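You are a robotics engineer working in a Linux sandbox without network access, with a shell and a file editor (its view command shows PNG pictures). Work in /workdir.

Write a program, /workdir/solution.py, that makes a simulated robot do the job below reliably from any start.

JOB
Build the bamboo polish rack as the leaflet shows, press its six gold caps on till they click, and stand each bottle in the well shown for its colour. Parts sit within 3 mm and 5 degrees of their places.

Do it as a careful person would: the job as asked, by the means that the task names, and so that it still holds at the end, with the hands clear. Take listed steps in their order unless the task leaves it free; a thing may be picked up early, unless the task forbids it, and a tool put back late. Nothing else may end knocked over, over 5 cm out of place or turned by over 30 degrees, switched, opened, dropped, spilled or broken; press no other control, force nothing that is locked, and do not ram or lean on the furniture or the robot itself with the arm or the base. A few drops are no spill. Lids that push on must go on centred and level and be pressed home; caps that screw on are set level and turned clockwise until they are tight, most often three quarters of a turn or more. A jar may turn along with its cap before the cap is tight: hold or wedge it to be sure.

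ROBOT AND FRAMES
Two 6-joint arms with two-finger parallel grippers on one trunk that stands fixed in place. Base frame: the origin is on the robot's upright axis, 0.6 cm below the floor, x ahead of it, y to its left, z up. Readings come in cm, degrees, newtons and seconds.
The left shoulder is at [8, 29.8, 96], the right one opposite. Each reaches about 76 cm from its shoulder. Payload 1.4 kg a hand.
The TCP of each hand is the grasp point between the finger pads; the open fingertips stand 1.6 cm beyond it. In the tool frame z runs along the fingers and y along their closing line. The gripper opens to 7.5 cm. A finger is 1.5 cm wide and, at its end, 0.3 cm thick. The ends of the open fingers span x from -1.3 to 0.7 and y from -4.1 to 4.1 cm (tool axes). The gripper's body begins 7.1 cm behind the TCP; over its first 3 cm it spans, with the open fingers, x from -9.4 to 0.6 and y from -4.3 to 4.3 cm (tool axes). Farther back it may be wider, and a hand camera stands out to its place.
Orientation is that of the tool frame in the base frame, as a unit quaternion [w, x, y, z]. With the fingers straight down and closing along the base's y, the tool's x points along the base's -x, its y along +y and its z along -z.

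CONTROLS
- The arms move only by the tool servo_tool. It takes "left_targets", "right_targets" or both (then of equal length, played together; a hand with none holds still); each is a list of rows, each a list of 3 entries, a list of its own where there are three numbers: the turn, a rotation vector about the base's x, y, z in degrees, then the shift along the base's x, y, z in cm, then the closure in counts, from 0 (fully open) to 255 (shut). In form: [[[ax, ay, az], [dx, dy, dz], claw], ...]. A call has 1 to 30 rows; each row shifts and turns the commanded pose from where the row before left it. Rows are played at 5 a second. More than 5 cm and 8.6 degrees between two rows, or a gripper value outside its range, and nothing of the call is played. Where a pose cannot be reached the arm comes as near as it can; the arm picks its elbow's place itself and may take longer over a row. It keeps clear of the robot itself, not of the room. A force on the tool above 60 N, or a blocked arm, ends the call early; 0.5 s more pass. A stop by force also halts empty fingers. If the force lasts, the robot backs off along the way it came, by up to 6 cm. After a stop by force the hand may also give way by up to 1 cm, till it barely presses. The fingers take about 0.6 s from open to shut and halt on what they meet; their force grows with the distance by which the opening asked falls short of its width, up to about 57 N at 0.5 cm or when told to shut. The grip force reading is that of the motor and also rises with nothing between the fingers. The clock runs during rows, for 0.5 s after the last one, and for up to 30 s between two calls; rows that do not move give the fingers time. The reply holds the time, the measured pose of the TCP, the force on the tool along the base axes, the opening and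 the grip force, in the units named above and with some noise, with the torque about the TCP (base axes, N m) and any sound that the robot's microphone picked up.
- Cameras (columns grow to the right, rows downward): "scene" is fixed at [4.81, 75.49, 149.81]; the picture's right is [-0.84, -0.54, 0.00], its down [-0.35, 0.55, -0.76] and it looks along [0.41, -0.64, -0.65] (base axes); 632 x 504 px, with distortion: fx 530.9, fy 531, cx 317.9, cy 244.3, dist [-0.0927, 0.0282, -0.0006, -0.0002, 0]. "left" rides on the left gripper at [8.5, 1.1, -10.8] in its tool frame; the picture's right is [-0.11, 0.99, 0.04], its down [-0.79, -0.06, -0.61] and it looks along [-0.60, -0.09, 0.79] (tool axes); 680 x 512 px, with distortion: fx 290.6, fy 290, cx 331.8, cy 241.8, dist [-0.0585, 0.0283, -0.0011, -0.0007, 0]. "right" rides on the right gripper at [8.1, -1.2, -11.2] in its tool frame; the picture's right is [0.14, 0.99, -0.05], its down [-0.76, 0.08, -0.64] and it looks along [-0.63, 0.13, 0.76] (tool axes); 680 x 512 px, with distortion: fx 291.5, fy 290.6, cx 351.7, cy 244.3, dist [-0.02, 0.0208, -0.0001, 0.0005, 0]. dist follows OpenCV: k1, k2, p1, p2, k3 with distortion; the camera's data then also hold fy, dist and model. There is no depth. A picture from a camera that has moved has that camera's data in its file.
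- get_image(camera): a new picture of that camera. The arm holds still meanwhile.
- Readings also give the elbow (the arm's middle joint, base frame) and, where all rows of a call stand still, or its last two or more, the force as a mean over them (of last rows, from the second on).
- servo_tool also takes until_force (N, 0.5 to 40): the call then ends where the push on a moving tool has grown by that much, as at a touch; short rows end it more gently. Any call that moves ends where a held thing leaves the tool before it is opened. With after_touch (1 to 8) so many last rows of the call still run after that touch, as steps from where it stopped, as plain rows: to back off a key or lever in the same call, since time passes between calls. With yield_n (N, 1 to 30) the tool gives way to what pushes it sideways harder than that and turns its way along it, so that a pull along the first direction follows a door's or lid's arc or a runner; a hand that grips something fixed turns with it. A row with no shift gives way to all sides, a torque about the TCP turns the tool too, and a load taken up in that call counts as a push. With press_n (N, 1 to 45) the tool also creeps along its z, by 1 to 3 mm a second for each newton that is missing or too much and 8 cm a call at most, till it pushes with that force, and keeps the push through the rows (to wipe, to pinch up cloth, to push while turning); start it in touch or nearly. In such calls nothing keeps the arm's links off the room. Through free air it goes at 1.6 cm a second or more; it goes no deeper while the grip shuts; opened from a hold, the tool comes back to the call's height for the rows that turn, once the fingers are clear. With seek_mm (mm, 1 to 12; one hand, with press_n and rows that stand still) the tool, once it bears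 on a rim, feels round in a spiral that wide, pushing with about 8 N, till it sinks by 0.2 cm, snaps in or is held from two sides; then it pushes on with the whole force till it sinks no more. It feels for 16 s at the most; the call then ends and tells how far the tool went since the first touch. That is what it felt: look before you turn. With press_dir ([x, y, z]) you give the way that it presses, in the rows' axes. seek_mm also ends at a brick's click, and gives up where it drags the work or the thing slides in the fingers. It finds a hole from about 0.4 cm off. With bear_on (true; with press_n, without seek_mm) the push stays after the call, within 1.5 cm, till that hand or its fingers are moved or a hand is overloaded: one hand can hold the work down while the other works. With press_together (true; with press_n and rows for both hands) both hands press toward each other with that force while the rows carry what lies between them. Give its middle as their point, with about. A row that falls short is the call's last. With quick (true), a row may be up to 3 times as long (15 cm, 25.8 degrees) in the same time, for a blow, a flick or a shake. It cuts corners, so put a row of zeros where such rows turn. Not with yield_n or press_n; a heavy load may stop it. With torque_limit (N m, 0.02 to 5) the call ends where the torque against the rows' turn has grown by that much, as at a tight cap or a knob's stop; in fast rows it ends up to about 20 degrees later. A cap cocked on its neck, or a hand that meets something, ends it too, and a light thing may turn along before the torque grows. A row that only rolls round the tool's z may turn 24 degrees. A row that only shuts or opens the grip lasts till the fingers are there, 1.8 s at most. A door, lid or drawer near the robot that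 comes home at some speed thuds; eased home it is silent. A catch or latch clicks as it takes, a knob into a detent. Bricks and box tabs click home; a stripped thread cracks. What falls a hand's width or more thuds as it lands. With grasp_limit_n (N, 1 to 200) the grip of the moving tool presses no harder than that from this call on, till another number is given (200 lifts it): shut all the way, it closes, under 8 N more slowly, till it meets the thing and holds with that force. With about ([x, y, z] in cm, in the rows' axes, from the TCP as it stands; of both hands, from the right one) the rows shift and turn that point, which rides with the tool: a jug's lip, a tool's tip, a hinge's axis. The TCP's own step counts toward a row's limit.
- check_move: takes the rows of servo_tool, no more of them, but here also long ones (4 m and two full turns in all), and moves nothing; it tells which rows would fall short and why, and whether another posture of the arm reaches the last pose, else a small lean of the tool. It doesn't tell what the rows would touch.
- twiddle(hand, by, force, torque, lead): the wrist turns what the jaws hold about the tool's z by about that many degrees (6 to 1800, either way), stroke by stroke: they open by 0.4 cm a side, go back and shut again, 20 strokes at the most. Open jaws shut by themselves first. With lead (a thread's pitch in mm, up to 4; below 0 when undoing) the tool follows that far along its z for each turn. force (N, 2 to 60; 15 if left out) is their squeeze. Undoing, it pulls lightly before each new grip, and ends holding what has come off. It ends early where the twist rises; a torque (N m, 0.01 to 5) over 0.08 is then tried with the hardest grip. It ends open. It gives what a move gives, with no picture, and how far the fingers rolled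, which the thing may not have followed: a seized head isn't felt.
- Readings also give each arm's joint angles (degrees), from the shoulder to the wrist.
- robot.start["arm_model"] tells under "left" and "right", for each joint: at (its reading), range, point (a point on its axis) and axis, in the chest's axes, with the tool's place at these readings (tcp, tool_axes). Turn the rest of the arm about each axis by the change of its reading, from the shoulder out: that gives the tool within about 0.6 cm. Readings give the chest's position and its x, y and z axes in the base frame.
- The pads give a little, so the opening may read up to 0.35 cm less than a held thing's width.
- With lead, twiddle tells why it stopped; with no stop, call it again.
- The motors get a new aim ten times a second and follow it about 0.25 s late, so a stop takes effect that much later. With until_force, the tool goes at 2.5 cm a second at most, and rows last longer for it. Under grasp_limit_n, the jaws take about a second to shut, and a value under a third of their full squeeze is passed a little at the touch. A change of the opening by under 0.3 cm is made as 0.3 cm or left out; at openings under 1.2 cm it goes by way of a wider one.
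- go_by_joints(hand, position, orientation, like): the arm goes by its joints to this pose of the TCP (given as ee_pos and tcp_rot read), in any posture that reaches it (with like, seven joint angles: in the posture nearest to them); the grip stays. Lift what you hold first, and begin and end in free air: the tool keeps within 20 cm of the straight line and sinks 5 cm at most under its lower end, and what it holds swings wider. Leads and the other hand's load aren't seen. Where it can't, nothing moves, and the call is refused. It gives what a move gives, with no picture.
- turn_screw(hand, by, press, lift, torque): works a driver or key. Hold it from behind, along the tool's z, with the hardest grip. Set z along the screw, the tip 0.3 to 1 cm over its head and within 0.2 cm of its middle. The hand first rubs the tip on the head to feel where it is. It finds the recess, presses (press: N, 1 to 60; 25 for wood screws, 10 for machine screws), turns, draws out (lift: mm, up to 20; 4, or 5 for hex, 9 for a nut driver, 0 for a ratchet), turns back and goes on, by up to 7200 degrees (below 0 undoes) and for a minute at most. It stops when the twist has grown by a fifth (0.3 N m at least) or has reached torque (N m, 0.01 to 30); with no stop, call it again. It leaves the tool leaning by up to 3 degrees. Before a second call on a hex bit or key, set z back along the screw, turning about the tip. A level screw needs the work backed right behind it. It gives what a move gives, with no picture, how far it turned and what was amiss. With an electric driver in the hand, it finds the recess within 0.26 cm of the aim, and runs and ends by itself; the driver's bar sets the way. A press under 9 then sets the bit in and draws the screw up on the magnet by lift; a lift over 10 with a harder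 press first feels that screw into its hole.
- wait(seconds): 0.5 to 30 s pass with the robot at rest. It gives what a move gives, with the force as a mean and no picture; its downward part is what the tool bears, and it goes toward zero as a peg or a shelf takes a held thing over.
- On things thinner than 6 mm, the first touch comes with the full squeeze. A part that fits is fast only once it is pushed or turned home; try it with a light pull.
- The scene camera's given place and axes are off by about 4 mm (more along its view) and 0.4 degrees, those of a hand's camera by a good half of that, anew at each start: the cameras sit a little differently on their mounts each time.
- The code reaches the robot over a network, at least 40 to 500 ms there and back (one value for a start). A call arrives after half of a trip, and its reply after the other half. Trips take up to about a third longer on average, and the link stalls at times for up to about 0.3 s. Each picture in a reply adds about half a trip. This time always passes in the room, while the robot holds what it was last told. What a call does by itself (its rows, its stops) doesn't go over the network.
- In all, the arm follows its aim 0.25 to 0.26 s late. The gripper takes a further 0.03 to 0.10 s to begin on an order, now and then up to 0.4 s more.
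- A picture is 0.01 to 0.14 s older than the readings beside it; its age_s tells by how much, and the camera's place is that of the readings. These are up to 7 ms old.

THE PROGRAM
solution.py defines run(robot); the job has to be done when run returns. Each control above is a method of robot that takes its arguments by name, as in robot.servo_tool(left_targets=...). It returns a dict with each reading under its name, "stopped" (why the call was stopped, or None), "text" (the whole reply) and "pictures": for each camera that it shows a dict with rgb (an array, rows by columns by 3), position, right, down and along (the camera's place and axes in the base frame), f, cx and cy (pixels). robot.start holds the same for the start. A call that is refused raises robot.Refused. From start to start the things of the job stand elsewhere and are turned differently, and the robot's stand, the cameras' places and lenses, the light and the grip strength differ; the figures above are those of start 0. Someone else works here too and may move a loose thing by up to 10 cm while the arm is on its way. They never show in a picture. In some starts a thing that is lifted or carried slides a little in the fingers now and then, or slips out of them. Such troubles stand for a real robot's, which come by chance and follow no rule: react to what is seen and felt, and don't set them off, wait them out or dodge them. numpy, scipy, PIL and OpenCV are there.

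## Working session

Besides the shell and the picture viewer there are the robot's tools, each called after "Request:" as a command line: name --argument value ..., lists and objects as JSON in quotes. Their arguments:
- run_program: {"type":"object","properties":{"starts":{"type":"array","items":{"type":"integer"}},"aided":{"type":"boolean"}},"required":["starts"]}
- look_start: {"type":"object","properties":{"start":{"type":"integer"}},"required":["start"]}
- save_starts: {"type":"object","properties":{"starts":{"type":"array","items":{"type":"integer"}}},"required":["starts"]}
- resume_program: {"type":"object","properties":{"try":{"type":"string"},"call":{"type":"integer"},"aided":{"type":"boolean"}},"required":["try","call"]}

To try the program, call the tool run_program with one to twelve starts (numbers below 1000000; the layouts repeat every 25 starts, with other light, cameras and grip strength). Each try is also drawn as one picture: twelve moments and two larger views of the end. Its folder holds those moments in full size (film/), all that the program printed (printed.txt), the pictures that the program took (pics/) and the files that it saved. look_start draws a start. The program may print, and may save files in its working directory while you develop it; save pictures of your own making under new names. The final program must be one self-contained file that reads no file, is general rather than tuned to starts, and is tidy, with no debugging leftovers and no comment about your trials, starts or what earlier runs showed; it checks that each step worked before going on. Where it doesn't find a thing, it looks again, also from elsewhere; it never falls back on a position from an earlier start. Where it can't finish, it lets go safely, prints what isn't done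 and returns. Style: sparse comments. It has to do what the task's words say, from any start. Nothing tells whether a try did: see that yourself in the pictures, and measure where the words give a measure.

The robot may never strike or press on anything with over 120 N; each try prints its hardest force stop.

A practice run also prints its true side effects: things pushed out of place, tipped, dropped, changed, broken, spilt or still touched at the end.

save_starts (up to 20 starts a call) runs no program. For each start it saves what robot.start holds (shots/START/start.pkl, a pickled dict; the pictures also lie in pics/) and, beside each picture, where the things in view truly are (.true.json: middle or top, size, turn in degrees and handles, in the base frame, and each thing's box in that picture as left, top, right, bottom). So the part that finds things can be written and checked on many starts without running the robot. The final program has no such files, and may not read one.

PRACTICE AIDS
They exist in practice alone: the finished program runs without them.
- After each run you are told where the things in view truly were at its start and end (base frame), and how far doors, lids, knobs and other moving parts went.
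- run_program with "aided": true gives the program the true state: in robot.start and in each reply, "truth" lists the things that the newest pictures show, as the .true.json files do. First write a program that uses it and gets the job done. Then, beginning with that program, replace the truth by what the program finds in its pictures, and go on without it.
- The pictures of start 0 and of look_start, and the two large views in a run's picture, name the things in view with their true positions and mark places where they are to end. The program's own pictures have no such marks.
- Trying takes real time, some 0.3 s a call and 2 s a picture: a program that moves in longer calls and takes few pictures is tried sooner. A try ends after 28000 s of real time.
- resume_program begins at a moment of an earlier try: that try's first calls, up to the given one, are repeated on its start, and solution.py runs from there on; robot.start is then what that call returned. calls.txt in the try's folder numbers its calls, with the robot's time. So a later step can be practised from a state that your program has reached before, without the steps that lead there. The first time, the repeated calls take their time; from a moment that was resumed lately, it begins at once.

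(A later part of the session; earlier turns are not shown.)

```bash
cd /workdir && cat parts/f_arm.py parts/g_survey.py
```

```text
# ---------------------------------------------------------------- moving the arms

STIFFNESS = np.array([80, 80, 80, 10, 10, 10.0])
FRICTION = np.array([0.12, 0.24, 0.18, 0.13, 0.11, 0.15])
FULL_OPENING = 7.5
LEAFLET = Shape("leaflet", 360, {}, [], [((-29.5, -5, -1), (10.3, 25, 0))])
WALL = Shape("wall", 360, {}, [], [((0, -20, 0), (100, 0, 80))])


class Trouble(Exception):
    """A step went wrong; the job looks again and has another try."""


def camera_pose(picture):
    u, _, v = np.linalg.svd(np.array([picture["right"], picture["down"], picture["along"]], float).T)
    return pose(u @ v, picture["position"])


def hand_balls(width, bracket):
    """Balls (x, y, z, radius) in the tool frame that outline fingers, body and camera."""
    balls = []
    for z in (1.5, 1.0, 0.3, -0.4, -1.1, -1.9, -2.7, -3.5, -4.4, -5.3, -6.2):
        far, out = np.interp(-z, (-1.6, 1, 5.3, 7.1), (-0.5, -2.3, -7.1, -8.6)), np.interp(-z, (-1.6, 1, 5.3), (0.3, 0.75, 2.4))
        for x, y in itertools.product(np.linspace(far + 0.1, 0.5, 2 + int(-far / 0.9)), (0.1, out - 0.1)):
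            balls += [(x, side * (width / 2 + y), z, 0.1) for side in (-1, 1)]
    body = lattice(np.linspace(-8.4, -0.4, 6), np.linspace(-3.5, 3.5, 5), [-7.3], [1.0])
    motor = lattice([-HAND_OFFSET], [0], (-11, -14, -17), [3.8])
    return np.vstack([balls, body, motor, [(*apply(bracket, (0, 0, -1)), 1.8), (4, 0, -12.5, 1.8)]])


class Arm:
    def __init__(self, robot, world, hand):
        self.robot, self.world, self.hand = robot, world, hand
        self.held, self.hold, self.picked_at, self.clicks = None, None, None, 0
        self.lag, self.trend = np.zeros(6), np.zeros(6)
        self.read(robot.start)
        self.aim, self.command = self.q, fk(hand, self.q)
        self.claw = self.counts(self.width)
        self.home = ik(hand, pose(tool_rot(0, 0), mount_of(hand) + (17, 0, 1)))

    @staticmethod
    def counts(width):
        return int(np.clip(255 * (1 - width / FULL_OPENING), 0, 255))

    def read(self, reply):
        self.reply = reply
        self.clicks += any(sound in reply["text"] for sound in ("snap", "click"))
        self.q = ik(self.hand, read_pose(reply, self.hand), measured=True)
        self.width = reply[self.hand + "_grip_width"]

    def tool(self):
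        return self.world.tool(self.hand, self.q)

    def play(self, path, pushes=itertools.repeat(0)):
        """Follows these joint readings, one row each where the step allows it, making up for sag and friction."""
        rows = []
        for q, push in zip(path, pushes):
            self.trend, self.aim = np.clip(self.trend + (q - self.aim) / 0.15, -1, 1), q
            T = fk(self.hand, q + self.lag + FRICTION * self.trend + push)
            turn, step = rotvec(T[:3, :3] @ self.command[:3, :3].T), T[:3, 3] - self.command[:3, 3]
            count = 1 + int(max(np.linalg.norm(turn) / 8.4, np.linalg.norm(step) / 4.8))
            rows += [[(turn / count).tolist(), (step / count).tolist(), self.claw]] * count
            self.command = T
        for first in range(0, len(rows), 30):
            self.read(self.robot.servo_tool(**{self.hand + "_targets": rows[first:first + 30]}))
            if self.reply["stopped"]:
                self.aim, self.command = self.q, fk(self.hand, self.q)
                raise Trouble(f"the {self.hand} arm was stopped: {self.reply['stopped']}")

    def overdrive(self):
        """How far the most loaded joint trails its command."""
        asked = ik(self.hand, self.command)
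        return np.inf if asked is None else np.abs(asked - self.q).max()

    def short_of_aim(self):
        miss = twist_of(inv(fk(self.hand, self.q)) @ fk(self.hand, self.aim))
        return np.linalg.norm(miss[:3]) > 5 or np.linalg.norm(miss[3:]) > 2

    def glide(self, waypoints, pace=1.0, learn=0.3):
        """Moves through free air along straight lines in joint space, easing in and out."""
        corners = np.array([self.q, *waypoints])
        dense = np.vstack([np.linspace(a, b, 8, endpoint=False) for a, b in zip(corners, corners[1:])] + [corners[-1]])
        poses = [fk(self.hand, q) for q in dense]
        steps = np.array([twist_of(inv(A) @ B) for A, B in zip(poses, poses[1:])])
        effort = np.r_[0, np.cumsum(np.maximum(np.linalg.norm(steps[:, :3], axis=1) / 8, np.linalg.norm(steps[:, 3:], axis=1) / 4))]
        count = int(np.ceil(effort[-1] / pace + 1.4))
        speed = np.minimum(1, np.minimum((np.arange(count) + 1) / 2, (count - np.arange(count)) / 3))
        marks = np.cumsum(np.r_[speed, 0]) / speed.sum() * effort[-1]
        self.play(np.array([np.interp(marks, effort, column) for column in dense.T]).T)
        if self.short_of_aim():
            self.play([self.aim] * 3)
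        if self.short_of_aim():
            note("resync", self.hand, self.aim - self.q)  # dev
            if "out of reach" not in self.reply["text"]:
                self.command = fk(self.hand, self.q + self.lag)
            raise Trouble(f"the {self.hand} arm fell short")
        self.lag = np.clip(self.lag + learn * np.clip(self.aim - self.q, -0.8, 0.8), -2, 2)

    def joints(self, T):
        q = self.world.joints(self.hand, T, rounds=6)
        if not within_limits(q, -3):
            raise Trouble(f"a pose is out of the {self.hand} arm's reach")
        return q

    def slide(self, T, pace=0.5, learn=0.7):
        """Moves the tool along a straight line."""
        start = self.tool()
        self.glide([self.joints(blend(start, T, share)) for share in (1 / 3, 2 / 3, 1)], pace, learn)

    def lift(self, height, learn=0.3):
        way = [self.world.joints(self.hand, raised(self.tool(), height * share), rounds=6) for share in (1 / 3, 2 / 3, 1)]
        self.glide(way if all(within_limits(q, -3) for q in way) else [self.lifted(self.q, height)], 0.5, learn)

    def trim(self, tolerance):
        """Takes out what is left of the last move's error."""
        for _ in range(3):
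            miss = (fk(self.hand, self.aim) - fk(self.hand, self.q))[:3, 3]
            note("  trim", miss)  # dev
            if np.linalg.norm(miss * (1, 1, 0.7)) < tolerance:
                break
            self.play([self.aim] * 2)
            self.lag = np.clip(self.lag + 0.8 * (self.aim - self.q), -2, 2)

    def push_for(self, q, force, point):
        """How far the soft joints must be overdriven at q to exert a force at a point of the tool frame."""
        here = apply(self.world.tool(self.hand, q), point)
        levers = np.array([apply(self.world.tool(self.hand, q + 0.01 * e), point) - here for e in np.eye(6)]) / RAD
        return levers @ force / STIFFNESS / RAD

    def grip(self, width, **options):
        if self.counts(width) != self.claw:
            self.claw = self.counts(width)
            self.read(self.robot.servo_tool(**{self.hand + "_targets": [[[0, 0, 0], [0, 0, 0], self.claw]]}, **options))

    def open_on_the_way(self, width):
        self.claw, self.width = self.counts(width), max(self.width, width)

    def snap(self):
        """A picture taken with the arm at rest."""
        for _ in range(4):
            picture = self.robot.get_image(camera=self.hand)["pictures"][self.hand]
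            before, self.q = self.q, ik(self.hand, camera_pose(picture) @ inv(self.world.brackets[self.hand]), measured=True)
            if np.abs(twist_of(inv(fk(self.hand, before)) @ fk(self.hand, self.q))[3:]).max() < 0.08:
                break
            note("resnap", self.q - before)  # dev
        return View(self.hand, picture, self.q, self.width)

    def look(self):
        view = self.snap()
        self.world.age(self.held)
        self.world.track(view)
        saw(self.world, view)  # dev
        return view

    def clearance(self, configurations, width, load=None, ignore=(), extra=(), floor=0.0, tips=0.0):
        """For each configuration, the gap between the arm with its load (shape, pose in the tool) and all else."""
        world = self.world
        balls = hand_balls(width, world.bracket(self.hand))
        if load:
            balls = np.vstack([balls, np.c_[apply(load[1], load[0].skin * world.scale), np.zeros(len(load[0].skin))]])
        radii = np.r_[balls[:, 3] - tips * (balls[:, 2] > 0.5), 4.0, 4.0, 4.0]
        points = []
        for q in configurations:
            _, fore, _, _, tool = world.links(self.hand, q)
            points.append(np.vstack([apply(tool, balls[:, :3]), apply(fore, np.outer((1, 0.75, 0.5), UP * FOREARM))]))
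        points = np.vstack(points)
        radii = np.tile(radii, len(configurations))
        gap = points[:, 2] - radii - floor
        solids = [(thing.shape, world.place_of(thing), world.scale) for thing in world.standing() if thing not in ignore]
        solids += [(shape, T, world.scale) for shape, T in extra] + [(shape, T, 1.0) for shape, T in world.fixtures()]
        for shape, T, scale in solids:
            near = np.linalg.norm(points - apply(T, shape.middle * scale), axis=1) - radii < shape.radius + 3
            if near.any():
                gap[near] = np.minimum(gap[near], shape.distance(apply(inv(T), points[near]) / scale) * scale - radii[near])
        return np.minimum(gap.reshape(len(configurations), -1).min(1), [min(3, body_gap(q) + 1) for q in configurations])

    def lifted(self, q, height):
        """A configuration with the hand about that much higher."""
        higher = ik(self.hand, raised(fk(self.hand, q), height))
        if higher is None or higher[2] < LOW_LIMIT[2]:
            swing = height / np.linalg.norm((fk(self.hand, q)[:3, 3] - mount_of(self.hand))[:2]) / RAD
            higher = q + swing * np.array([0, -1, 0, 0.5, 0, 0])
        return np.clip(higher, LOW_LIMIT, HIGH_LIMIT)

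    def travel(self, goal):
        """Goes to a configuration, passing over whatever stands between."""
        load = self.held and (self.held.shape, self.held.local)
        heights = [self.world.tool(self.hand, q)[2, 3] for q in (self.q, goal)]
        ends = self.clearance([self.q, goal], self.width, load)
        best = None
        for level in (0, 11, 15, 19, 23, 27):
            way = [self.q] + [self.lifted(q, level - z) for q, z in zip((self.q, goal), heights) if level > z + 0.5] + [goal]
            samples = np.vstack([np.linspace(a, b, 3 + int(np.abs(b - a).max() / 2.5)) for a, b in zip(way, way[1:])])
            away = np.array([np.abs(samples - end).max(1) for end in (self.q, goal)])
            wanted = np.minimum(2.2, (ends[:, None] - 0.4 + 0.06 * away).min(0))
            spare = (self.clearance(samples, self.width, load) - wanted).min()
            if best is None or spare > best[0]:
                best = spare, way
            if spare >= 0:
                break
        if best[0] < -1.5:
            raise Trouble(f"the {self.hand} arm has no free way")
        self.glide(best[1][1:], 0.85 if self.held else 1.0)

    def park(self):
        if np.abs(self.q - self.home).max() > 3:
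            self.travel(self.home)

    def viewpoint(self, target, distance, tilt, swing=0.0, roll=0.0):
        """A free configuration, if there is one, from which the camera sees the target past the fingers."""
        offset = target - mount_of(self.hand)
        for flatter, farther in itertools.product((0, 10, 20, 30), (0, 3, 6, 10, 15)):
            R = tool_rot(np.arctan2(offset[1], offset[0]) / RAD + swing, tilt + flatter, roll)
            eye = target - (distance + farther) * R @ (-np.sin(22 * RAD), 0, np.cos(22 * RAD))
            q = self.world.joints(self.hand, pose(R, eye - R @ self.world.bracket(self.hand)[:3, 3]))
            if within_limits(q) and self.clearance([q], self.width, floor=2.0)[0] > 2.5:
                return q
        return None

    def look_at(self, target, ways):
        views = []
        for way in ways:
            q = self.viewpoint(target, *way)
            if q is not None:
                self.travel(q)
                views.append(self.look())
        return views


# ---------------------------------------------------------------- looking over the table

TABLE_AREA = (14, 86, -66, 70)
KIT = {SHELF: 3, SIDE: 2, BOTTLE: 9, CAP: 6}
# Azimuth and heading (both toward the middle), radius and tilt of the hand.
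SURVEY = {"left": [(0, 0, 17, 10), (0, -30, 21, 20), (-30, 15, 21, 20), (-28, 45, 32, 20), (8, 70, 40, 12),
                   (14, 5, 43, 20), (30, 30, 41, 10), (48, 0, 36, 5), (35, 45, 29, 5), (10, 10, 24, 0)],
          "right": [(0, 0, 26, 0), (10, -45, 38, 10), (3, -10, 43, 20), (3, 45, 38, 10),
                    (14, 5, 43, 20), (30, 30, 41, 10), (48, 0, 36, 5), (35, 45, 29, 5)]}
# Distance, tilt, swing and roll of closer looks.
CLOSE_LOOKS = [(27, 0, 0, 55), (28, 22, -40, 0), (28, 25, 0, 0), (28, 22, 40, 0), (27, 0, 0, -55)]
SEARCH_LOOKS = [(28, 5), (28, 20, -35), (28, 20, 35)]


def spots_in(area, step):
    return lattice(np.arange(area[0], area[1], step), np.arange(area[2], area[3], step), [0])


def level(T, height=None):
    return pose(rz(yaw_of(T)), (T[0, 3], T[1, 3], T[2, 3] if height is None else height))


class Bench:
    """The two arms and what they know of the table."""

    def __init__(self, robot):
        start = robot.start
        brackets = {hand: inv(read_pose(start, hand)) @ camera_pose(start["pictures"][hand]) for hand in SIGN}
        self.world = World(brackets, table_height=74.5)
        self.arms = {hand: Arm(robot, self.world, hand) for hand in SIGN}
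        self.base = self.room = None

    def use(self, hand):
        """Hands the middle of the table to one arm."""
        for arm in self.arms.values():
            if arm.hand != hand:
                arm.park()
        return self.arms[hand]

    def nearest_arm(self, point):
        return self.arms[min(SIGN, key=lambda hand: np.linalg.norm(point - mount_of(hand)))]

    def sweep(self, hand, turn=0.0):
        arm, inward, views = self.use(hand), -SIGN[hand], []
        arm.grip(FULL_OPENING)
        for azimuth, heading, radius, tilt in SURVEY[hand]:
            place = mount_of(hand) + rz(inward * (azimuth + turn)) @ (radius, 0, 3)
            arm.travel(np.clip(ik(hand, pose(tool_rot(inward * (heading - 2 * turn), tilt), place)), LOW_LIMIT, HIGH_LIMIT))
            views.append(arm.snap())
        return views

    def learn_table_colour(self, views):
        spots = lattice(np.arange(32, 52), np.arange(-35, 35), [0])
        for hand in SIGN:
            tones = []
            for view in views:
                if view.hand == hand:
                    self.world.locate(view)
                    uv = view.pixels(spots)
                    tones.append(view.at(view.tones(), uv[view.at(view.clear, uv)]))
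            tones, grey = np.vstack(tones), np.zeros(3)
            for tint in (0.3, 0.2, 0.12):
                grey = np.median(tones[np.linalg.norm((tones - grey)[:, :2], axis=1) < tint], 0)
            self.world.grey[hand] = grey
        for view in views:
            self.world.locate(view)

    def find_base(self, views):
        """Finds the base with arms that are not yet calibrated, and calibrates both on it."""
        world, best = self.world, {}
        for view in views:
            world.locate(view)
            for T, score in world.search(BASE, [view], BASE.rests, 1, spots_in((25, 70, -35, 35), 1.0), (3, 3, 4, 1, 1, 1), (0.7, 0.45)):
                score += 0.5 * view.at(view.clear, view.pixels(apply(T, BASE.skin))).mean()
                if score > best.get(view.hand, [1.3])[0]:
                    best[view.hand] = score, level(T, 0), view
        note("base", [(round(s, 2), T[:3, 3]) for s, T, _ in best.values()])  # dev
        if len(best) < 2:
            return False
        for _, T, first in sorted(best.values(), key=lambda sighting: -sighting[0]):
            self.base = self.base or world.add(BASE, T if T[0, 1] > 0 else T @ pose(rz(180)), on_table(2, 4))
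            for view in sorted(views, key=lambda view: np.abs(view.q - first.q).sum()):
                if view.hand == first.hand:
                    world.observe(view)
        return True

    def find_kit(self, views):
        world = self.world
        self.find_leaflet(views)
        for shape, count in KIT.items():
            missing = count - len(world.all(shape))
            if not missing:
                continue
            for view in views:
                world.locate(view)
            cells = spots_in(TABLE_AREA, 0.4)
            if not shape.period:
                self.map_table(views)
                cells = cells[self.room_at(cells) > -2.5]
            for T, score in world.search(shape, views, shape.rests[:1], missing, cells, least=(0.3, 0.47 if shape is CAP else 0.55)):
                note("found", shape.name, T[:3, 3], round(yaw_of(T)), round(score, 2))  # dev
                thing = world.add(shape, level(T, shape.rests[0][2, 3] * world.scale), on_table(0.3, 2))
                if shape is SIDE:
                    thing.in_holder = True
                    world.loosen(thing, np.array([0.5, 0.5, 0, 0, 0, 0.05]))
            if shape in (SIDE, CAP):
                world.fade(2)
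                for view in views:
                    world.observe(view)
        return all(len(world.all(shape)) == count for shape, count in KIT.items())

    def map_table(self, views):
        """For each centimetre of the table, the distance to its edge or to anything that isn't of the kit."""
        world = self.world
        xs, ys = np.arange(*TABLE_AREA[:2]), np.arange(*TABLE_AREA[2:])
        cells = lattice(xs, ys, [0])
        placed = [(thing.shape, world.place_of(thing)) for thing in world.standing()]
        bare, other = np.zeros((2, len(cells)))
        for view in views:
            world.locate(view)
            known = view.cover([apply(inv(view.pose) @ T, hull * world.scale) for shape, T in placed for hull in shape.hulls], 3)
            votes = view.votes("table", cells, ~known)
            bare, other = bare + (votes > 0), other + (votes < 0)
        free = bare > 0.5 * other
        for shape, T in placed:
            if shape is not SIDE:
                free |= shape.distance(apply(inv(T), cells) / world.scale) < 1.5
        free = np.pad(ndimage.median_filter(free.reshape(len(xs), len(ys)), 3), 1)
        patches = ndimage.label(ndimage.binary_opening(free, np.ones((3, 3))))[0]
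        free &= ndimage.binary_dilation(patches == np.bincount(patches[patches > 0]).argmax(), iterations=2)
        self.room = np.where(free, ndimage.distance_transform_edt(free) - 0.5, 0.5 - ndimage.distance_transform_edt(~free))[1:-1, 1:-1]

    def room_at(self, points):
        return ndimage.map_coordinates(self.room, (points[:, :2] - TABLE_AREA[::2]).T, order=1, cval=-5)

    def find_leaflet(self, views):
        for view in views:
            self.world.locate(view)
        plans = find_plans(views)
        plans = [plan for plan in plans if np.linalg.norm((plan.pose - plans[0].pose)[:3, 3]) < 6]
        self.world.furniture = [(LEAFLET, leaflet_pose(plans))] if plans else []
        return plans[:3]

    def read_leaflet(self, views):
        """The nine colours that the leaflet shows, or None."""
        plans = self.find_leaflet(views)
        for ways in ([(24, 30), (22, 35, 15), (24, 25, -15)], [(30, 40), (30, 20, 20), (26, 30, -20)]):
            target = plans[0].pose[:3, 3] if plans else self.base.local[:3, 3] + (12, 0, 10)
            views = views + self.use("right").look_at(target, ways)
            plans = self.find_leaflet(views)
            if len(plans) == 3 and plans[0].clarity > 0.25:
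                break
        return np.median([plan.tones for plan in plans], 0) if plans else None

    def survey(self):
        """Finds the kit, and gives the bottles in the leaflet's order."""
        world, views = self.world, []
        for turn in (0, 6, -5):
            views = views[-18:] + self.sweep("left", turn) + self.sweep("right", turn)
            keep("sweep", self, views)  # dev
            if not world.grey:
                self.learn_table_colour(views)
            if (self.base or self.find_base(views)) and self.find_kit(views):
                break
        else:
            raise Trouble("the whole kit wasn't found")
        self.map_table(views)
        rightmost = min(apply(thing.local, thing.shape.skin)[:, 1].min() for thing in world.things)
        world.right_limit = min(-43, rightmost - 7)
        painted = [bottle_tone(world, bottle.local, views) for bottle in world.all(BOTTLE)]
        shown = self.read_leaflet(views)
        if shown is None or any(tone is None for tone in painted):
            raise Trouble("the colours couldn't be read")
        for bottle, tone in zip(world.all(BOTTLE), painted):
            bottle.colour = tone
        for hand in ("right", "left"):
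            self.use(hand).look_at(self.base.local[:3, 3], CLOSE_LOOKS)
        self.shown = shown  # dev
        return [world.all(BOTTLE)[k] for k in match_colours(shown, painted)]

    def find_again(self, thing):
        """Looks for a lost part round its last place, from more and more sides, and then all over the table."""
        world, last, views = self.world, self.world.middle_of(thing) * (1, 1, 0), []
        cells = spots_in(TABLE_AREA, 1.0 if thing is self.base else 0.4)
        cells = cells[self.room_at(cells) > (-10 if thing.shape.period else -2.5)]
        for hand in sorted(SIGN, key=lambda hand: np.linalg.norm(last - mount_of(hand))):
            arm = self.use(hand)
            arm.open_on_the_way(FULL_OPENING)
            views += arm.look_at(last, SEARCH_LOOKS)
            keep("search", self, thing, views)  # dev
            if views and self.recognise(thing, views, cells[np.linalg.norm(cells - last, axis=1) < 16]):
                return
        sweep = self.sweep("left") + self.sweep("right")
        for view in sweep:
            world.observe(view)
        keep("search", self, thing, views + sweep)  # dev
        if not self.recognise(thing, views + sweep, cells):
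            raise Trouble(f"a {thing.shape.name} wasn't found again")

    def recognise_on_rack(self, thing, views):
        world, last = self.world, self.world.place_of(thing)
        placed = [(other.shape, world.place_of(other)) for other in world.standing()]
        spread = np.diag([4, 4, 2, 0.6, 0.6, 0.3]) ** 2
        T, paint, edge = world.settle(thing.shape, last, spread, world.best_views(views, last), placed, count=2000, rounds=8)
        note("refound on rack?", thing.shape.name, twist_of(inv(last) @ T), paint, edge)  # dev
        if paint > 0.3 and edge > 0.5:
            world.put(thing, self.base, inv(self.base.local) @ T, np.array([1.5, 1.5, 0.5, 0.1, 0.1, 0.1]))
            thing.just_found = True
        return not thing.lost

    def recognise(self, thing, views, cells):
        world, shape = self.world, thing.shape
        for view in views:
            world.locate(view)
        if thing.carrier and self.recognise_on_rack(thing, views):
            return True
        found = world.search(shape, views, shape.rests[:1 if shape is CAP else None], 3 if shape is BOTTLE else 1, cells, least=(0.3, 0.5))
        for view in views[:6] * (shape is CAP):
            found = found or world.search(shape, [view], shape.rests[:1], 1, cells, least=(0.6, 0.7))
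        for T, score in found:
            owner, tone = thing, bottle_tone(world, T, views) if shape is BOTTLE else None
            if tone is not None:
                owner = min(world.all(BOTTLE), key=lambda other: np.linalg.norm((other.colour - tone) * (1, 1, 0.4)) - 0.3 * other.lost)
            if shape is BASE and T[0, 1] < 0:
                T = T @ pose(rz(180))
            note("refound", shape.name, world.things.index(owner), world.middle_of(owner), T[:3, 3], lean_of(T), score)  # dev
            in_holder = shape is SIDE and lean_of(T) < 20 and T[2, 3] > HOLDER_TOP / 2
            T = raised(T, in_holder * HOLDER_TOP * world.scale - apply(T, shape.skin * world.scale)[:, 2].min())
            world.put(owner, None, T, on_table(0.3, 2) + (1, 1, 0, 0, 0, 0.05))
            owner.just_found, owner.in_holder = True, in_holder
            for view in world.best_views(views, T)[:3]:
                world.track(view)
        return not thing.lost
```

```bash
cd /workdir && cat parts/h_plan.py parts/i_fit.py
```

```text
# ---------------------------------------------------------------- choosing how to carry a part

RELAY_COST = 3.3
RAKE_STROKE = 5.0


class Hold:
    """A way to grip a part: the tool's pose in the part's frame, with the pads' middle at the given point."""

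    def __init__(self, R, point, width, cost, floor=0.2, precise=True, slack=1.5):
        tips = lattice((-0.5, 0.6), (-width / 2 - 0.5, width / 2 + 0.5), [1.6 - PAD]) @ R.T
        self.point = np.array([point[0], point[1], max(point[2], floor - tips[:, 2].min())])
        self.tool = pose(R, self.point - PAD * R[:, 2])
        self.width, self.cost, self.precise = width, cost, precise
        self.opening = min(width + slack, FULL_OPENING)


def holds(shape, s):
    if shape is BASE:
        for end, y, tilt in itertools.product((-1, 1), (-5, -2.5, 0), (0, 10, 20, 30)):
            yield Hold(tool_rot(90, tilt), (end * 10.93 * s, y * s, 0), 1.75 * s, (tilt / 30) ** 2, 0.95 * s, slack=0.85)
    elif shape is SIDE:
        for heading, tilt in itertools.product((90, -90), range(-10, 51, 10)):
            for cost, point in enumerate([(0, 2.3, 3.7), (0, 4.6, 5.8), (0, -1, 3.4)]):
                yield Hold(tool_rot(heading, tilt), np.array(point) * s, 1.2 * s, cost / 2 + ((tilt - 15) / 25) ** 2)
        for heading, tilt in itertools.product((0, 180), range(-60, 71, 10)):
            yield Hold(tool_rot(heading, tilt), (0, 5 * s, 0), 5 * s, 1.5 + ((tilt - 10) / 25) ** 2, 5.6 * s, -20 <= tilt <= 40)
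    elif shape is SHELF:
        for x, tilt in itertools.product((0, -2.5, 2.5, -5, -7.5), range(0, 41, 10)):
            for skew in (0, -6, 6) if tilt < 30 else (0,):
                cost = (x / 3) ** 2 + ((tilt - 8) / 25) ** 2 + abs(skew)
                yield Hold(rx(skew) @ tool_rot(0, tilt), (x * s, 0, 0), 4.7 * s, cost, 0.25, abs(x) < 6 and not skew)
    elif shape is CAP:
        for tilt in (-50, -36, -20, 0, 12, 24, 34, 42, 47, 51, 60):
            yield Hold(tool_rot(0, tilt), (0, 0, 0.75), 1.6 * s, ((tilt - 12) / 22) ** 2, 0.3, -25 < tilt < 45)
    else:
        for tilt in (-60, -45, -20, 0, 12, 24, 36, 48, 62):
            yield Hold(tool_rot(0, tilt), (0, 0, 5.2 * s), 1.55 * s, ((tilt - 12) / 30) ** 2)


def variants(shape, T):
    """The poses in which a part looks as it does at T."""
    if shape is BASE:
        return [T]
    if not shape.period and abs(T[2, 2]) < 0.7:
        T = T @ pose(rz(np.arctan2(T[2, 1], T[2, 0]) / RAD))
    return [T @ pose(rz(turn)) for turn in range(0, 360, shape.period or 15)]


def strain(q):
    """How awkward a configuration is."""
    if not within_limits(q):
        return np.inf
    spare = np.r_[np.minimum(q - LOW_LIMIT, HIGH_LIMIT - q), body_gap(q) - 1 if q[2] + 2 * abs(q[0]) > 120 else 3]
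    if spare[-1] < 0:
        return np.inf
    return 2 * (np.maximum(0, 1 - spare / (10, 10, 30, 10, 10, 10, 3)) ** 2).sum() + (q[4] / 50) ** 2 + (q[5] / 150) ** 2


class Stop:
    """One end of a carry: an arm with a hold on the part at pose T, which it comes to from a height above."""

    def __init__(self, arm, hold, T, height, cost):
        self.arm, self.hold, self.T, self.height, self.cost = arm, hold, T, height, cost


class Planner:
    def __init__(self, bench):
        self.bench, self.world = bench, bench.world
        self.kept_free = []

    def stop(self, arm, thing, hold, T, entry=None):
        """The best way for this arm and hold to get at the part at pose T. The entry is the motion from T to where fitting starts."""
        world, shape, best, bound = self.world, thing.shape, None, np.inf
        top = apply(T, shape.skin * world.scale)[:, 2].max()
        options = [(strain(world.joints(arm.hand, U @ hold.tool)), U) for U in variants(shape, T)]
        for cost, U in sorted(options, key=lambda option: option[0]):
            if cost >= bound:
                break
            height = max(3.5, top + 2 - apply(U, hold.point)[2])
            moves = [shift(0, 0, h) for h in (0, 1.5, height)] + ([] if entry is None else [entry, raised(entry, 3.5)])
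            way = [world.joints(arm.hand, move @ U @ hold.tool) for move in moves]
            if not all(within_limits(q, 0 if entry is None else 2) and q[2] > LOW_LIMIT[2] + 4 for q in way):
                continue
            gap = arm.clearance(way[:3], hold.opening, ignore=[thing], extra=[(shape, U)] * (shape is not BASE), floor=-0.6, tips=0.5).min()
            cost = max([cost] + [strain(q) for q in way[2:4]]) + 4 * max(0, 1 - gap / 0.9) ** 2
            if gap > 0.3 and cost < bound:
                best, bound = Stop(arm, hold, U, height, cost), cost
        return best

    def stops(self, thing, T, choices, entry=None):
        stops = [self.stop(arm, thing, hold, T, entry) for arm in self.bench.arms.values() for hold in choices]
        return sorted(filter(None, stops), key=lambda stop: stop.cost + stop.hold.cost)

    def base_move(self):
        """The way to where the arms' levers are short enough to press each cap home, and the parts that stand in it."""
        world, base, s = self.world, self.bench.base, self.world.scale
        moves = lattice(np.arange(-15, 6), np.arange(-14, 15), (-16, -8, 0, 8, 16))
        poses = np.array([shift(x, y, 0) @ base.local @ pose(rz(turn)) for x, y, turn in moves])
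        pegs = apply_all(poses, lattice((-SLOT_X, SLOT_X), ROW_Y, [0]) * s)
        lever = np.min([np.linalg.norm((pegs - mount_of(hand))[..., :2], axis=2) for hand in SIGN], 0).max(1)
        costs = (np.maximum(0, lever - 45.3) / 1.2) ** 2 + (np.maximum(0, 39 - poses[:, 0, 3]) / 2) ** 2 + 8 * poses[:, 0, 0] ** 2
        costs += 1.5 * moves.any(1) + 0.05 * np.linalg.norm(moves * (1, 1, 0.3), axis=1)
        others = [thing for thing in world.standing() if thing is not base and not thing.carrier]
        feet = [apply(thing.local, thing.shape.skin * s) * (1, 1, 0) + 0.8 * UP for thing in others]
        rim = loop(oblong(11.8, 9))[:, :3] * s
        best, bound = ([], []), costs[~moves.any(1)][0]
        for k in np.argsort(costs):
            if costs[k] >= bound:
                break
            way = [blend(base.local, poses[k], share) for share in (0.25, 0.5, 0.75, 1)]
            gaps = np.min([BASE.distance(apply(inv(T), np.vstack(feet)) / s) * s for T in way], 0)
            gaps = np.minimum.reduceat(gaps, np.cumsum([0] + [len(points) for points in feet[:-1]]))
            blocking = [thing for thing, gap in zip(others, gaps) if gap < (3 if thing.in_holder else 1.6)]
            overhang = np.maximum(0, 0.5 - self.bench.room_at(apply_all(np.array(way), rim).reshape(-1, 3)))
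            cost = costs[k] + sum({SIDE: 100, SHELF: 4}.get(thing.shape, 1.0) for thing in blocking) + 0.3 * (overhang ** 2).sum()
            if cost < bound:
                best, bound = (way, blocking), cost
        note("base move", base.local[:2, 3], yaw_of(base.local), [(T[:2, 3], yaw_of(T)) for T in best[0][-1:]], [t.shape.name for t in best[1]], bound)  # dev
        return best

    def base_grip(self, way):
        """A hold on the base's rim with which one arm can drag it all the way."""
        base, options = self.bench.base, []
        for first in self.stops(base, base.local, list(holds(BASE, self.world.scale))):
            stops = [first] + [self.stop(first.arm, base, first.hold, T) for T in way]
            if all(stops):
                options.append((first.hold.cost + first.cost + max(stop.cost for stop in stops), first))
        if not options:
            raise Trouble("the base can't be reached")
        return min(options, key=lambda option: option[0])[1]

    def presser(self, cap):
        """The hand with the shorter lever over a cap, and how to turn it."""
        top = self.world.top_of(cap)
        arm = self.bench.nearest_arm(top)
        hand, offset, options = arm.hand, top - mount_of(arm.hand), []
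        for roll in range(-105, 106, 15):
            R = tool_rot(np.arctan2(offset[1], offset[0]) / RAD, 0, roll)
            way = [self.world.joints(hand, pose(R, top + UP * height - R @ FINGERTIPS)) for height in (0, 2.5)]
            cost = max(map(strain, way))
            if cost < np.inf and arm.clearance(way, 0.5, ignore=[cap]).min() > 0.5:
                options.append((cost, R))
        if not options:
            raise Trouble("a cap is too far away to be pressed")
        return hand, min(options, key=lambda option: option[0])[1]

    def rake(self, thing):
        """How to lay the shut fingers on a part that is out of a grip's reach: arm, turn of the tool, finger point, stroke."""
        world, top = self.world, self.world.top_of(thing)
        arm = self.bench.nearest_arm(top)
        stroke, options = RAKE_STROKE * unit((mount_of(arm.hand) - top) * (1, 1, 0)), []
        for tilt, roll in itertools.product(range(20, 69, 2), (-90, 90) if thing.shape is CAP else (0,)):
            R = tool_rot(np.arctan2(-stroke[1], -stroke[0]) / RAD, tilt, roll)
            touch = np.array([-0.1, -0.45 * np.sign(R[2, 1]), 0.7] if roll else [0.6, 0, 1.6])
            way = [world.joints(arm.hand, pose(R, top + step - R @ touch)) for step in (3 * UP, 0, stroke)]
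            cost = max(map(strain, way)) + ((tilt - (62 if roll else 30)) / 12) ** 2
            if cost < np.inf and arm.clearance(way, 0, ignore=[thing], tips=0.5).min() > 0.3:
                options.append((cost, R, touch))
        if not options or thing.carrier or top[2] > 3:
            raise Trouble(f"a {thing.shape.name} can't be reached")
        return arm, *min(options, key=lambda option: option[0])[1:], stroke

    def free_poses(self, thing, rest, origin):
        """Poses on the table or the bare base where a part can be put down, each with a cost for being cramped or far off."""
        world, shape, s = self.world, thing.shape, self.world.scale
        rest = pose(rest[:3, :3], rest[:3, 3] * s)
        period = shape.period if abs(rest[2, 2]) > 0.9 else 360
        poses = np.array([shift(*spot) @ pose(rz(yaw)) @ rest for spot in spots_in((22, 60, -36, 42), 2.0)
                          for yaw in range(0, period or 1, 30)])
        points = apply_all(poses, shape.skin[::1 + len(shape.skin) // 40] * s).reshape(-1, 3) * (1, 1, 0) + 0.6 * UP
        room = self.bench.room_at(points) - 1
        for other in world.standing():
            if other is not thing and not other.carrier:
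                room = np.minimum(room, other.shape.distance(apply(inv(other.local), points) / s) * s)
        for T in self.kept_free:
            room = np.minimum(room, BASE.distance(apply(inv(T), points) / s) * s - 2)
        room = room.reshape(len(poses), -1).min(1)
        found = [(T, max(0, 4 - gap) / 3 + np.linalg.norm(T[:3, 3] - origin) / 30) for T, gap in zip(poses, room) if gap > 1.2]
        if shape is SIDE and not self.kept_free:
            found += [(self.bench.base.local @ pose(rz(yaw), (x, 0, BASE_TOP * s)) @ rest, 1.0)
                      for x in (-2, 2) for yaw in (-30, 0, 30, 150, 180, 210)]
        return found

    def relay(self, thing, firsts, lasts, rest, bound):
        """The cheapest place to put a part down between one of the first holds and one of the last."""
        world, options = self.world, []
        poses = self.free_poses(thing, rest, firsts[0].T[:3, 3])
        poses = [poses[k] for k in np.random.default_rng(0).permutation(len(poses))[:600 if thing.shape.period else 120]] + poses[-12:]

        def rough(stops, T):
            ways = variants(thing.shape, T)[::1 if thing.shape.period else 3]
            costs = [stop.cost + stop.hold.cost + min(strain(world.joints(stop.arm.hand, U @ stop.hold.tool)) for U in ways)
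                     for stop in stops]
            return (min(costs), stops[np.argmin(costs)]) if stops else (0, None)

        for T, cramped in poses:
            (cost, first), (further, last) = rough(firsts, T), rough(lasts, T)
            options.append((cost + further + cramped, cramped, T, first, last))
        best = None
        for cost, cramped, T, first, last in sorted(options, key=lambda option: option[0])[:60]:
            if cost >= bound:
                break
            ends = [(stop, self.stop(stop.arm, thing, stop.hold, T)) for stop in (first, last) if stop]
            if all(there for _, there in ends):
                cost = cramped + sum(stop.cost + stop.hold.cost + there.cost for stop, there in ends)
                if cost < bound:
                    best, bound = ends[0], cost
        return best

    def best_few(self, stops, count):
        return [stop for arm in self.bench.arms.values() for stop in [stop for stop in stops if stop.arm is arm][:count]]

    def aside(self, thing, firsts=None):
        """Where to pick a part and where to put it down, out of the way."""
        firsts = firsts or self.stops(thing, self.world.place_of(thing), list(holds(thing.shape, self.world.scale)))
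        for rest in (pose(), thing.shape.rests[-1]):
            relay = self.relay(thing, self.best_few(firsts, 4), [], rest, np.inf) if firsts else None
            if relay:
                return relay
        raise Trouble(f"there is no way to move a {thing.shape.name}")

    def carry(self, thing, seat):
        """The next carry toward the seat: where to pick (None out of reach), where to put, and whether that is the seat."""
        choices = list(holds(thing.shape, self.world.scale))
        firsts = self.stops(thing, self.world.place_of(thing), choices)
        lasts = self.stops(thing, seat, [hold for hold in choices if hold.precise], entry_motion(thing.shape, seat, self.world.scale))
        if not firsts:
            return None, None, False
        if not lasts:
            raise Trouble(f"the place of a {thing.shape.name} can't be reached")
        direct = [(a.cost + a.hold.cost + 1.5 * b.cost, a, b) for a in firsts for b in lasts if (a.arm, a.hold) == (b.arm, b.hold)]
        cost, pick, put = min(direct, key=lambda option: option[0], default=(np.inf, None, None))
        if cost > RELAY_COST + 1:
            relay = self.relay(thing, self.best_few(firsts, 4), self.best_few(lasts, 2), pose(), cost - RELAY_COST)
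            if relay or not pick:
                return *(relay or self.aside(thing, firsts)), False
        return pick, put, True


# ---------------------------------------------------------------- fitting parts by feel

class Fitting:
    """Guides the held part about its seat: a turn about the pivot, an offset and a force, all in the seat's axes."""

    def __init__(self, arm, seat, T, pivot, turn, offset):
        self.arm, self.seat, self.seated, self.pivot = arm, seat, inv(seat) @ T, np.array(pivot, float)
        self.state = {"turn": turn, "offset": offset, "force": (0, 0, 0), "at": pivot}
        self.path, self.pushes = [], []

    def target(self, turn, offset):
        return self.seat @ shift(*offset) @ about(rot(turn), self.pivot) @ self.seated @ inv(self.arm.held.local)

    def tool(self):
        return self.target(self.state["turn"], self.state["offset"])

    def then(self, rows, **changes):
        before = np.array(list(self.state.values()), float)
        self.state.update(changes)
        for turn, offset, force, at in np.linspace(before, np.array(list(self.state.values())), rows + 1)[1:]:
            self.path.append(self.arm.joints(self.target(turn, offset)))
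            point = apply(self.arm.held.local @ inv(self.seated), at)
            self.pushes.append(self.arm.push_for(self.path[-1], self.seat[:3, :3] @ force, point))
        return self

    def go(self):
        """Plays the stages so far and gives the part's pose against the seat."""
        path, pushes, self.path, self.pushes = self.path, self.pushes, [], []
        self.arm.play(path, pushes)
        off = inv(self.seat) @ self.arm.tool() @ self.arm.held.local @ inv(self.seated)
        note("  at", rotvec(off[:3, :3]), apply(off, self.pivot) - self.pivot, "F", self.arm.reply[self.arm.hand + "_force"], "asked", *self.state.values())  # dev
        return off


def side_entry(s):
    return np.array([0, 7.5 * s, 0]), (-6, 7, 0), (-0.25, -0.55, (BASE_TOP - SLOT_FLOOR) * s)


def fit_side(fitting, s):
    """The back corner finds the slot's wall, sinks, finds the slot's end, and the rest follows it in."""
    depth = (BASE_TOP - SLOT_FLOOR) * s
    fitting.then(3, offset=(-0.25, -0.55, depth)).then(2, force=(0, 0, -1.5))
    fitting.then(4, offset=(0.05, -0.55, depth - 0.3), force=(1.5, 0, -1.5))
    off = fitting.then(5, turn=(-6, 0, 0), offset=(0, -0.5, 0.2), force=(0, 0, -0.5)).go()
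    if apply(off, fitting.pivot)[2] > depth - 0.35:
        return False
    fitting.then(4, offset=(0, -0.05, 0.15), force=(0, 1.2, 0))
    fitting.then(8, turn=(0, 0, 0), offset=(0, 0, 0), force=(0, 1.0, -1.5), at=(0, 2, 0))
    off = fitting.then(3, force=(0, 0, -6), at=(0, 0, 0)).then(3, force=(0, 0, -1)).go()
    return apply(off, [fitting.pivot, -fitting.pivot])[:, 2].max() < 0.4


def shelf_entry(s):
    return np.zeros(3), (11, 0, 0), (0, -0.25, PEG_HEIGHT * s)


def fit_shelf(fitting, s):
    """Laid askew on the two pegs, the shelf is drawn back till their tips catch in its holes."""
    tip, holes = PEG_HEIGHT * s, [(-SLOT_X * s, 0, 0), (SLOT_X * s, 0, 0)]
    fitting.then(3, offset=(0, -0.25, tip)).then(2, force=(0, 0, -1.5))
    fitting.then(5, offset=(0, 0.1, tip - 0.2), force=(0, 1.6, -1.5))
    off = fitting.then(6, turn=(0, 0, 0), offset=(0, 0, tip - 0.8), force=(0, 0.3, -1.5)).go()
    if apply(off, holes)[:, 2].max() > tip - 0.35:
        return False
    off = fitting.then(5, offset=(0, 0, 0), force=(0, 0, -1)).then(3, force=(0, 0, -6)).then(3, force=(0, 0, -1)).go()
    return apply(off, holes)[:, 2].max() < 0.4


def cap_entry(s):
    return np.zeros(3), (22, 0, 0), (0, -0.12, (PEG_HEIGHT - SHELF_TOP) * s)


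def fit_cap(fitting, s):
    """Laid askew on the peg, the cap is drawn back till the tip catches in its bore."""
    tip = (PEG_HEIGHT - SHELF_TOP) * s
    fitting.then(3, offset=(0, -0.12, tip - 0.1)).then(2, force=(0, 0.4, -1.2))
    fitting.then(5, offset=(0, 0.2, tip - 0.25), force=(0, 1.7, -1.2))
    fitting.then(9, turn=(0, 0, 0), offset=(0, 0.1, tip - 0.5), force=(0, 0.6, -1.5))
    off = fitting.then(3, offset=(0, 0.1, 0.1), force=(0, 0, -4)).then(2, force=(0, 0, -1)).go()
    return off[2, 3] < 0.42 and np.linalg.norm(off[:2, 3] - (0, 0.1)) < 0.45


def bottle_entry(s):
    return np.array([0, -BOTTLE_RADIUS * s, 0]), (14, 0, 0), (0, 0.45, (SHELF_TOP - WELL_FLOOR) * s)


def fit_bottle(fitting, s):
    """The low edge of the leaning bottle dips into the well and is drawn to its wall."""
    rim = (SHELF_TOP - WELL_FLOOR) * s
    fitting.then(3, offset=(0, 0.45, rim - 0.3)).then(2, force=(0, 0, -1))
    fitting.then(5, offset=(0, -0.1, rim - 0.55), force=(0, -1.2, -1))
    fitting.then(6, turn=(0, 0, 0), offset=(0, 0, 0.15), force=(0, -0.2, -1), at=(0, 0, 0))
    off = fitting.then(3, offset=(0, 0, 0), force=(0, 0, -3)).then(2, force=(0, 0, -1)).go()
    return off[2, 3] < rim - 0.4


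FITS = {SIDE: (side_entry, fit_side), SHELF: (shelf_entry, fit_shelf), CAP: (cap_entry, fit_cap), BOTTLE: (bottle_entry, fit_bottle)}


def entry_motion(shape, seat, s):
    pivot, turn, offset = FITS[shape][0](s)
    return seat @ shift(*offset) @ about(rot(turn), pivot) @ inv(seat)
```

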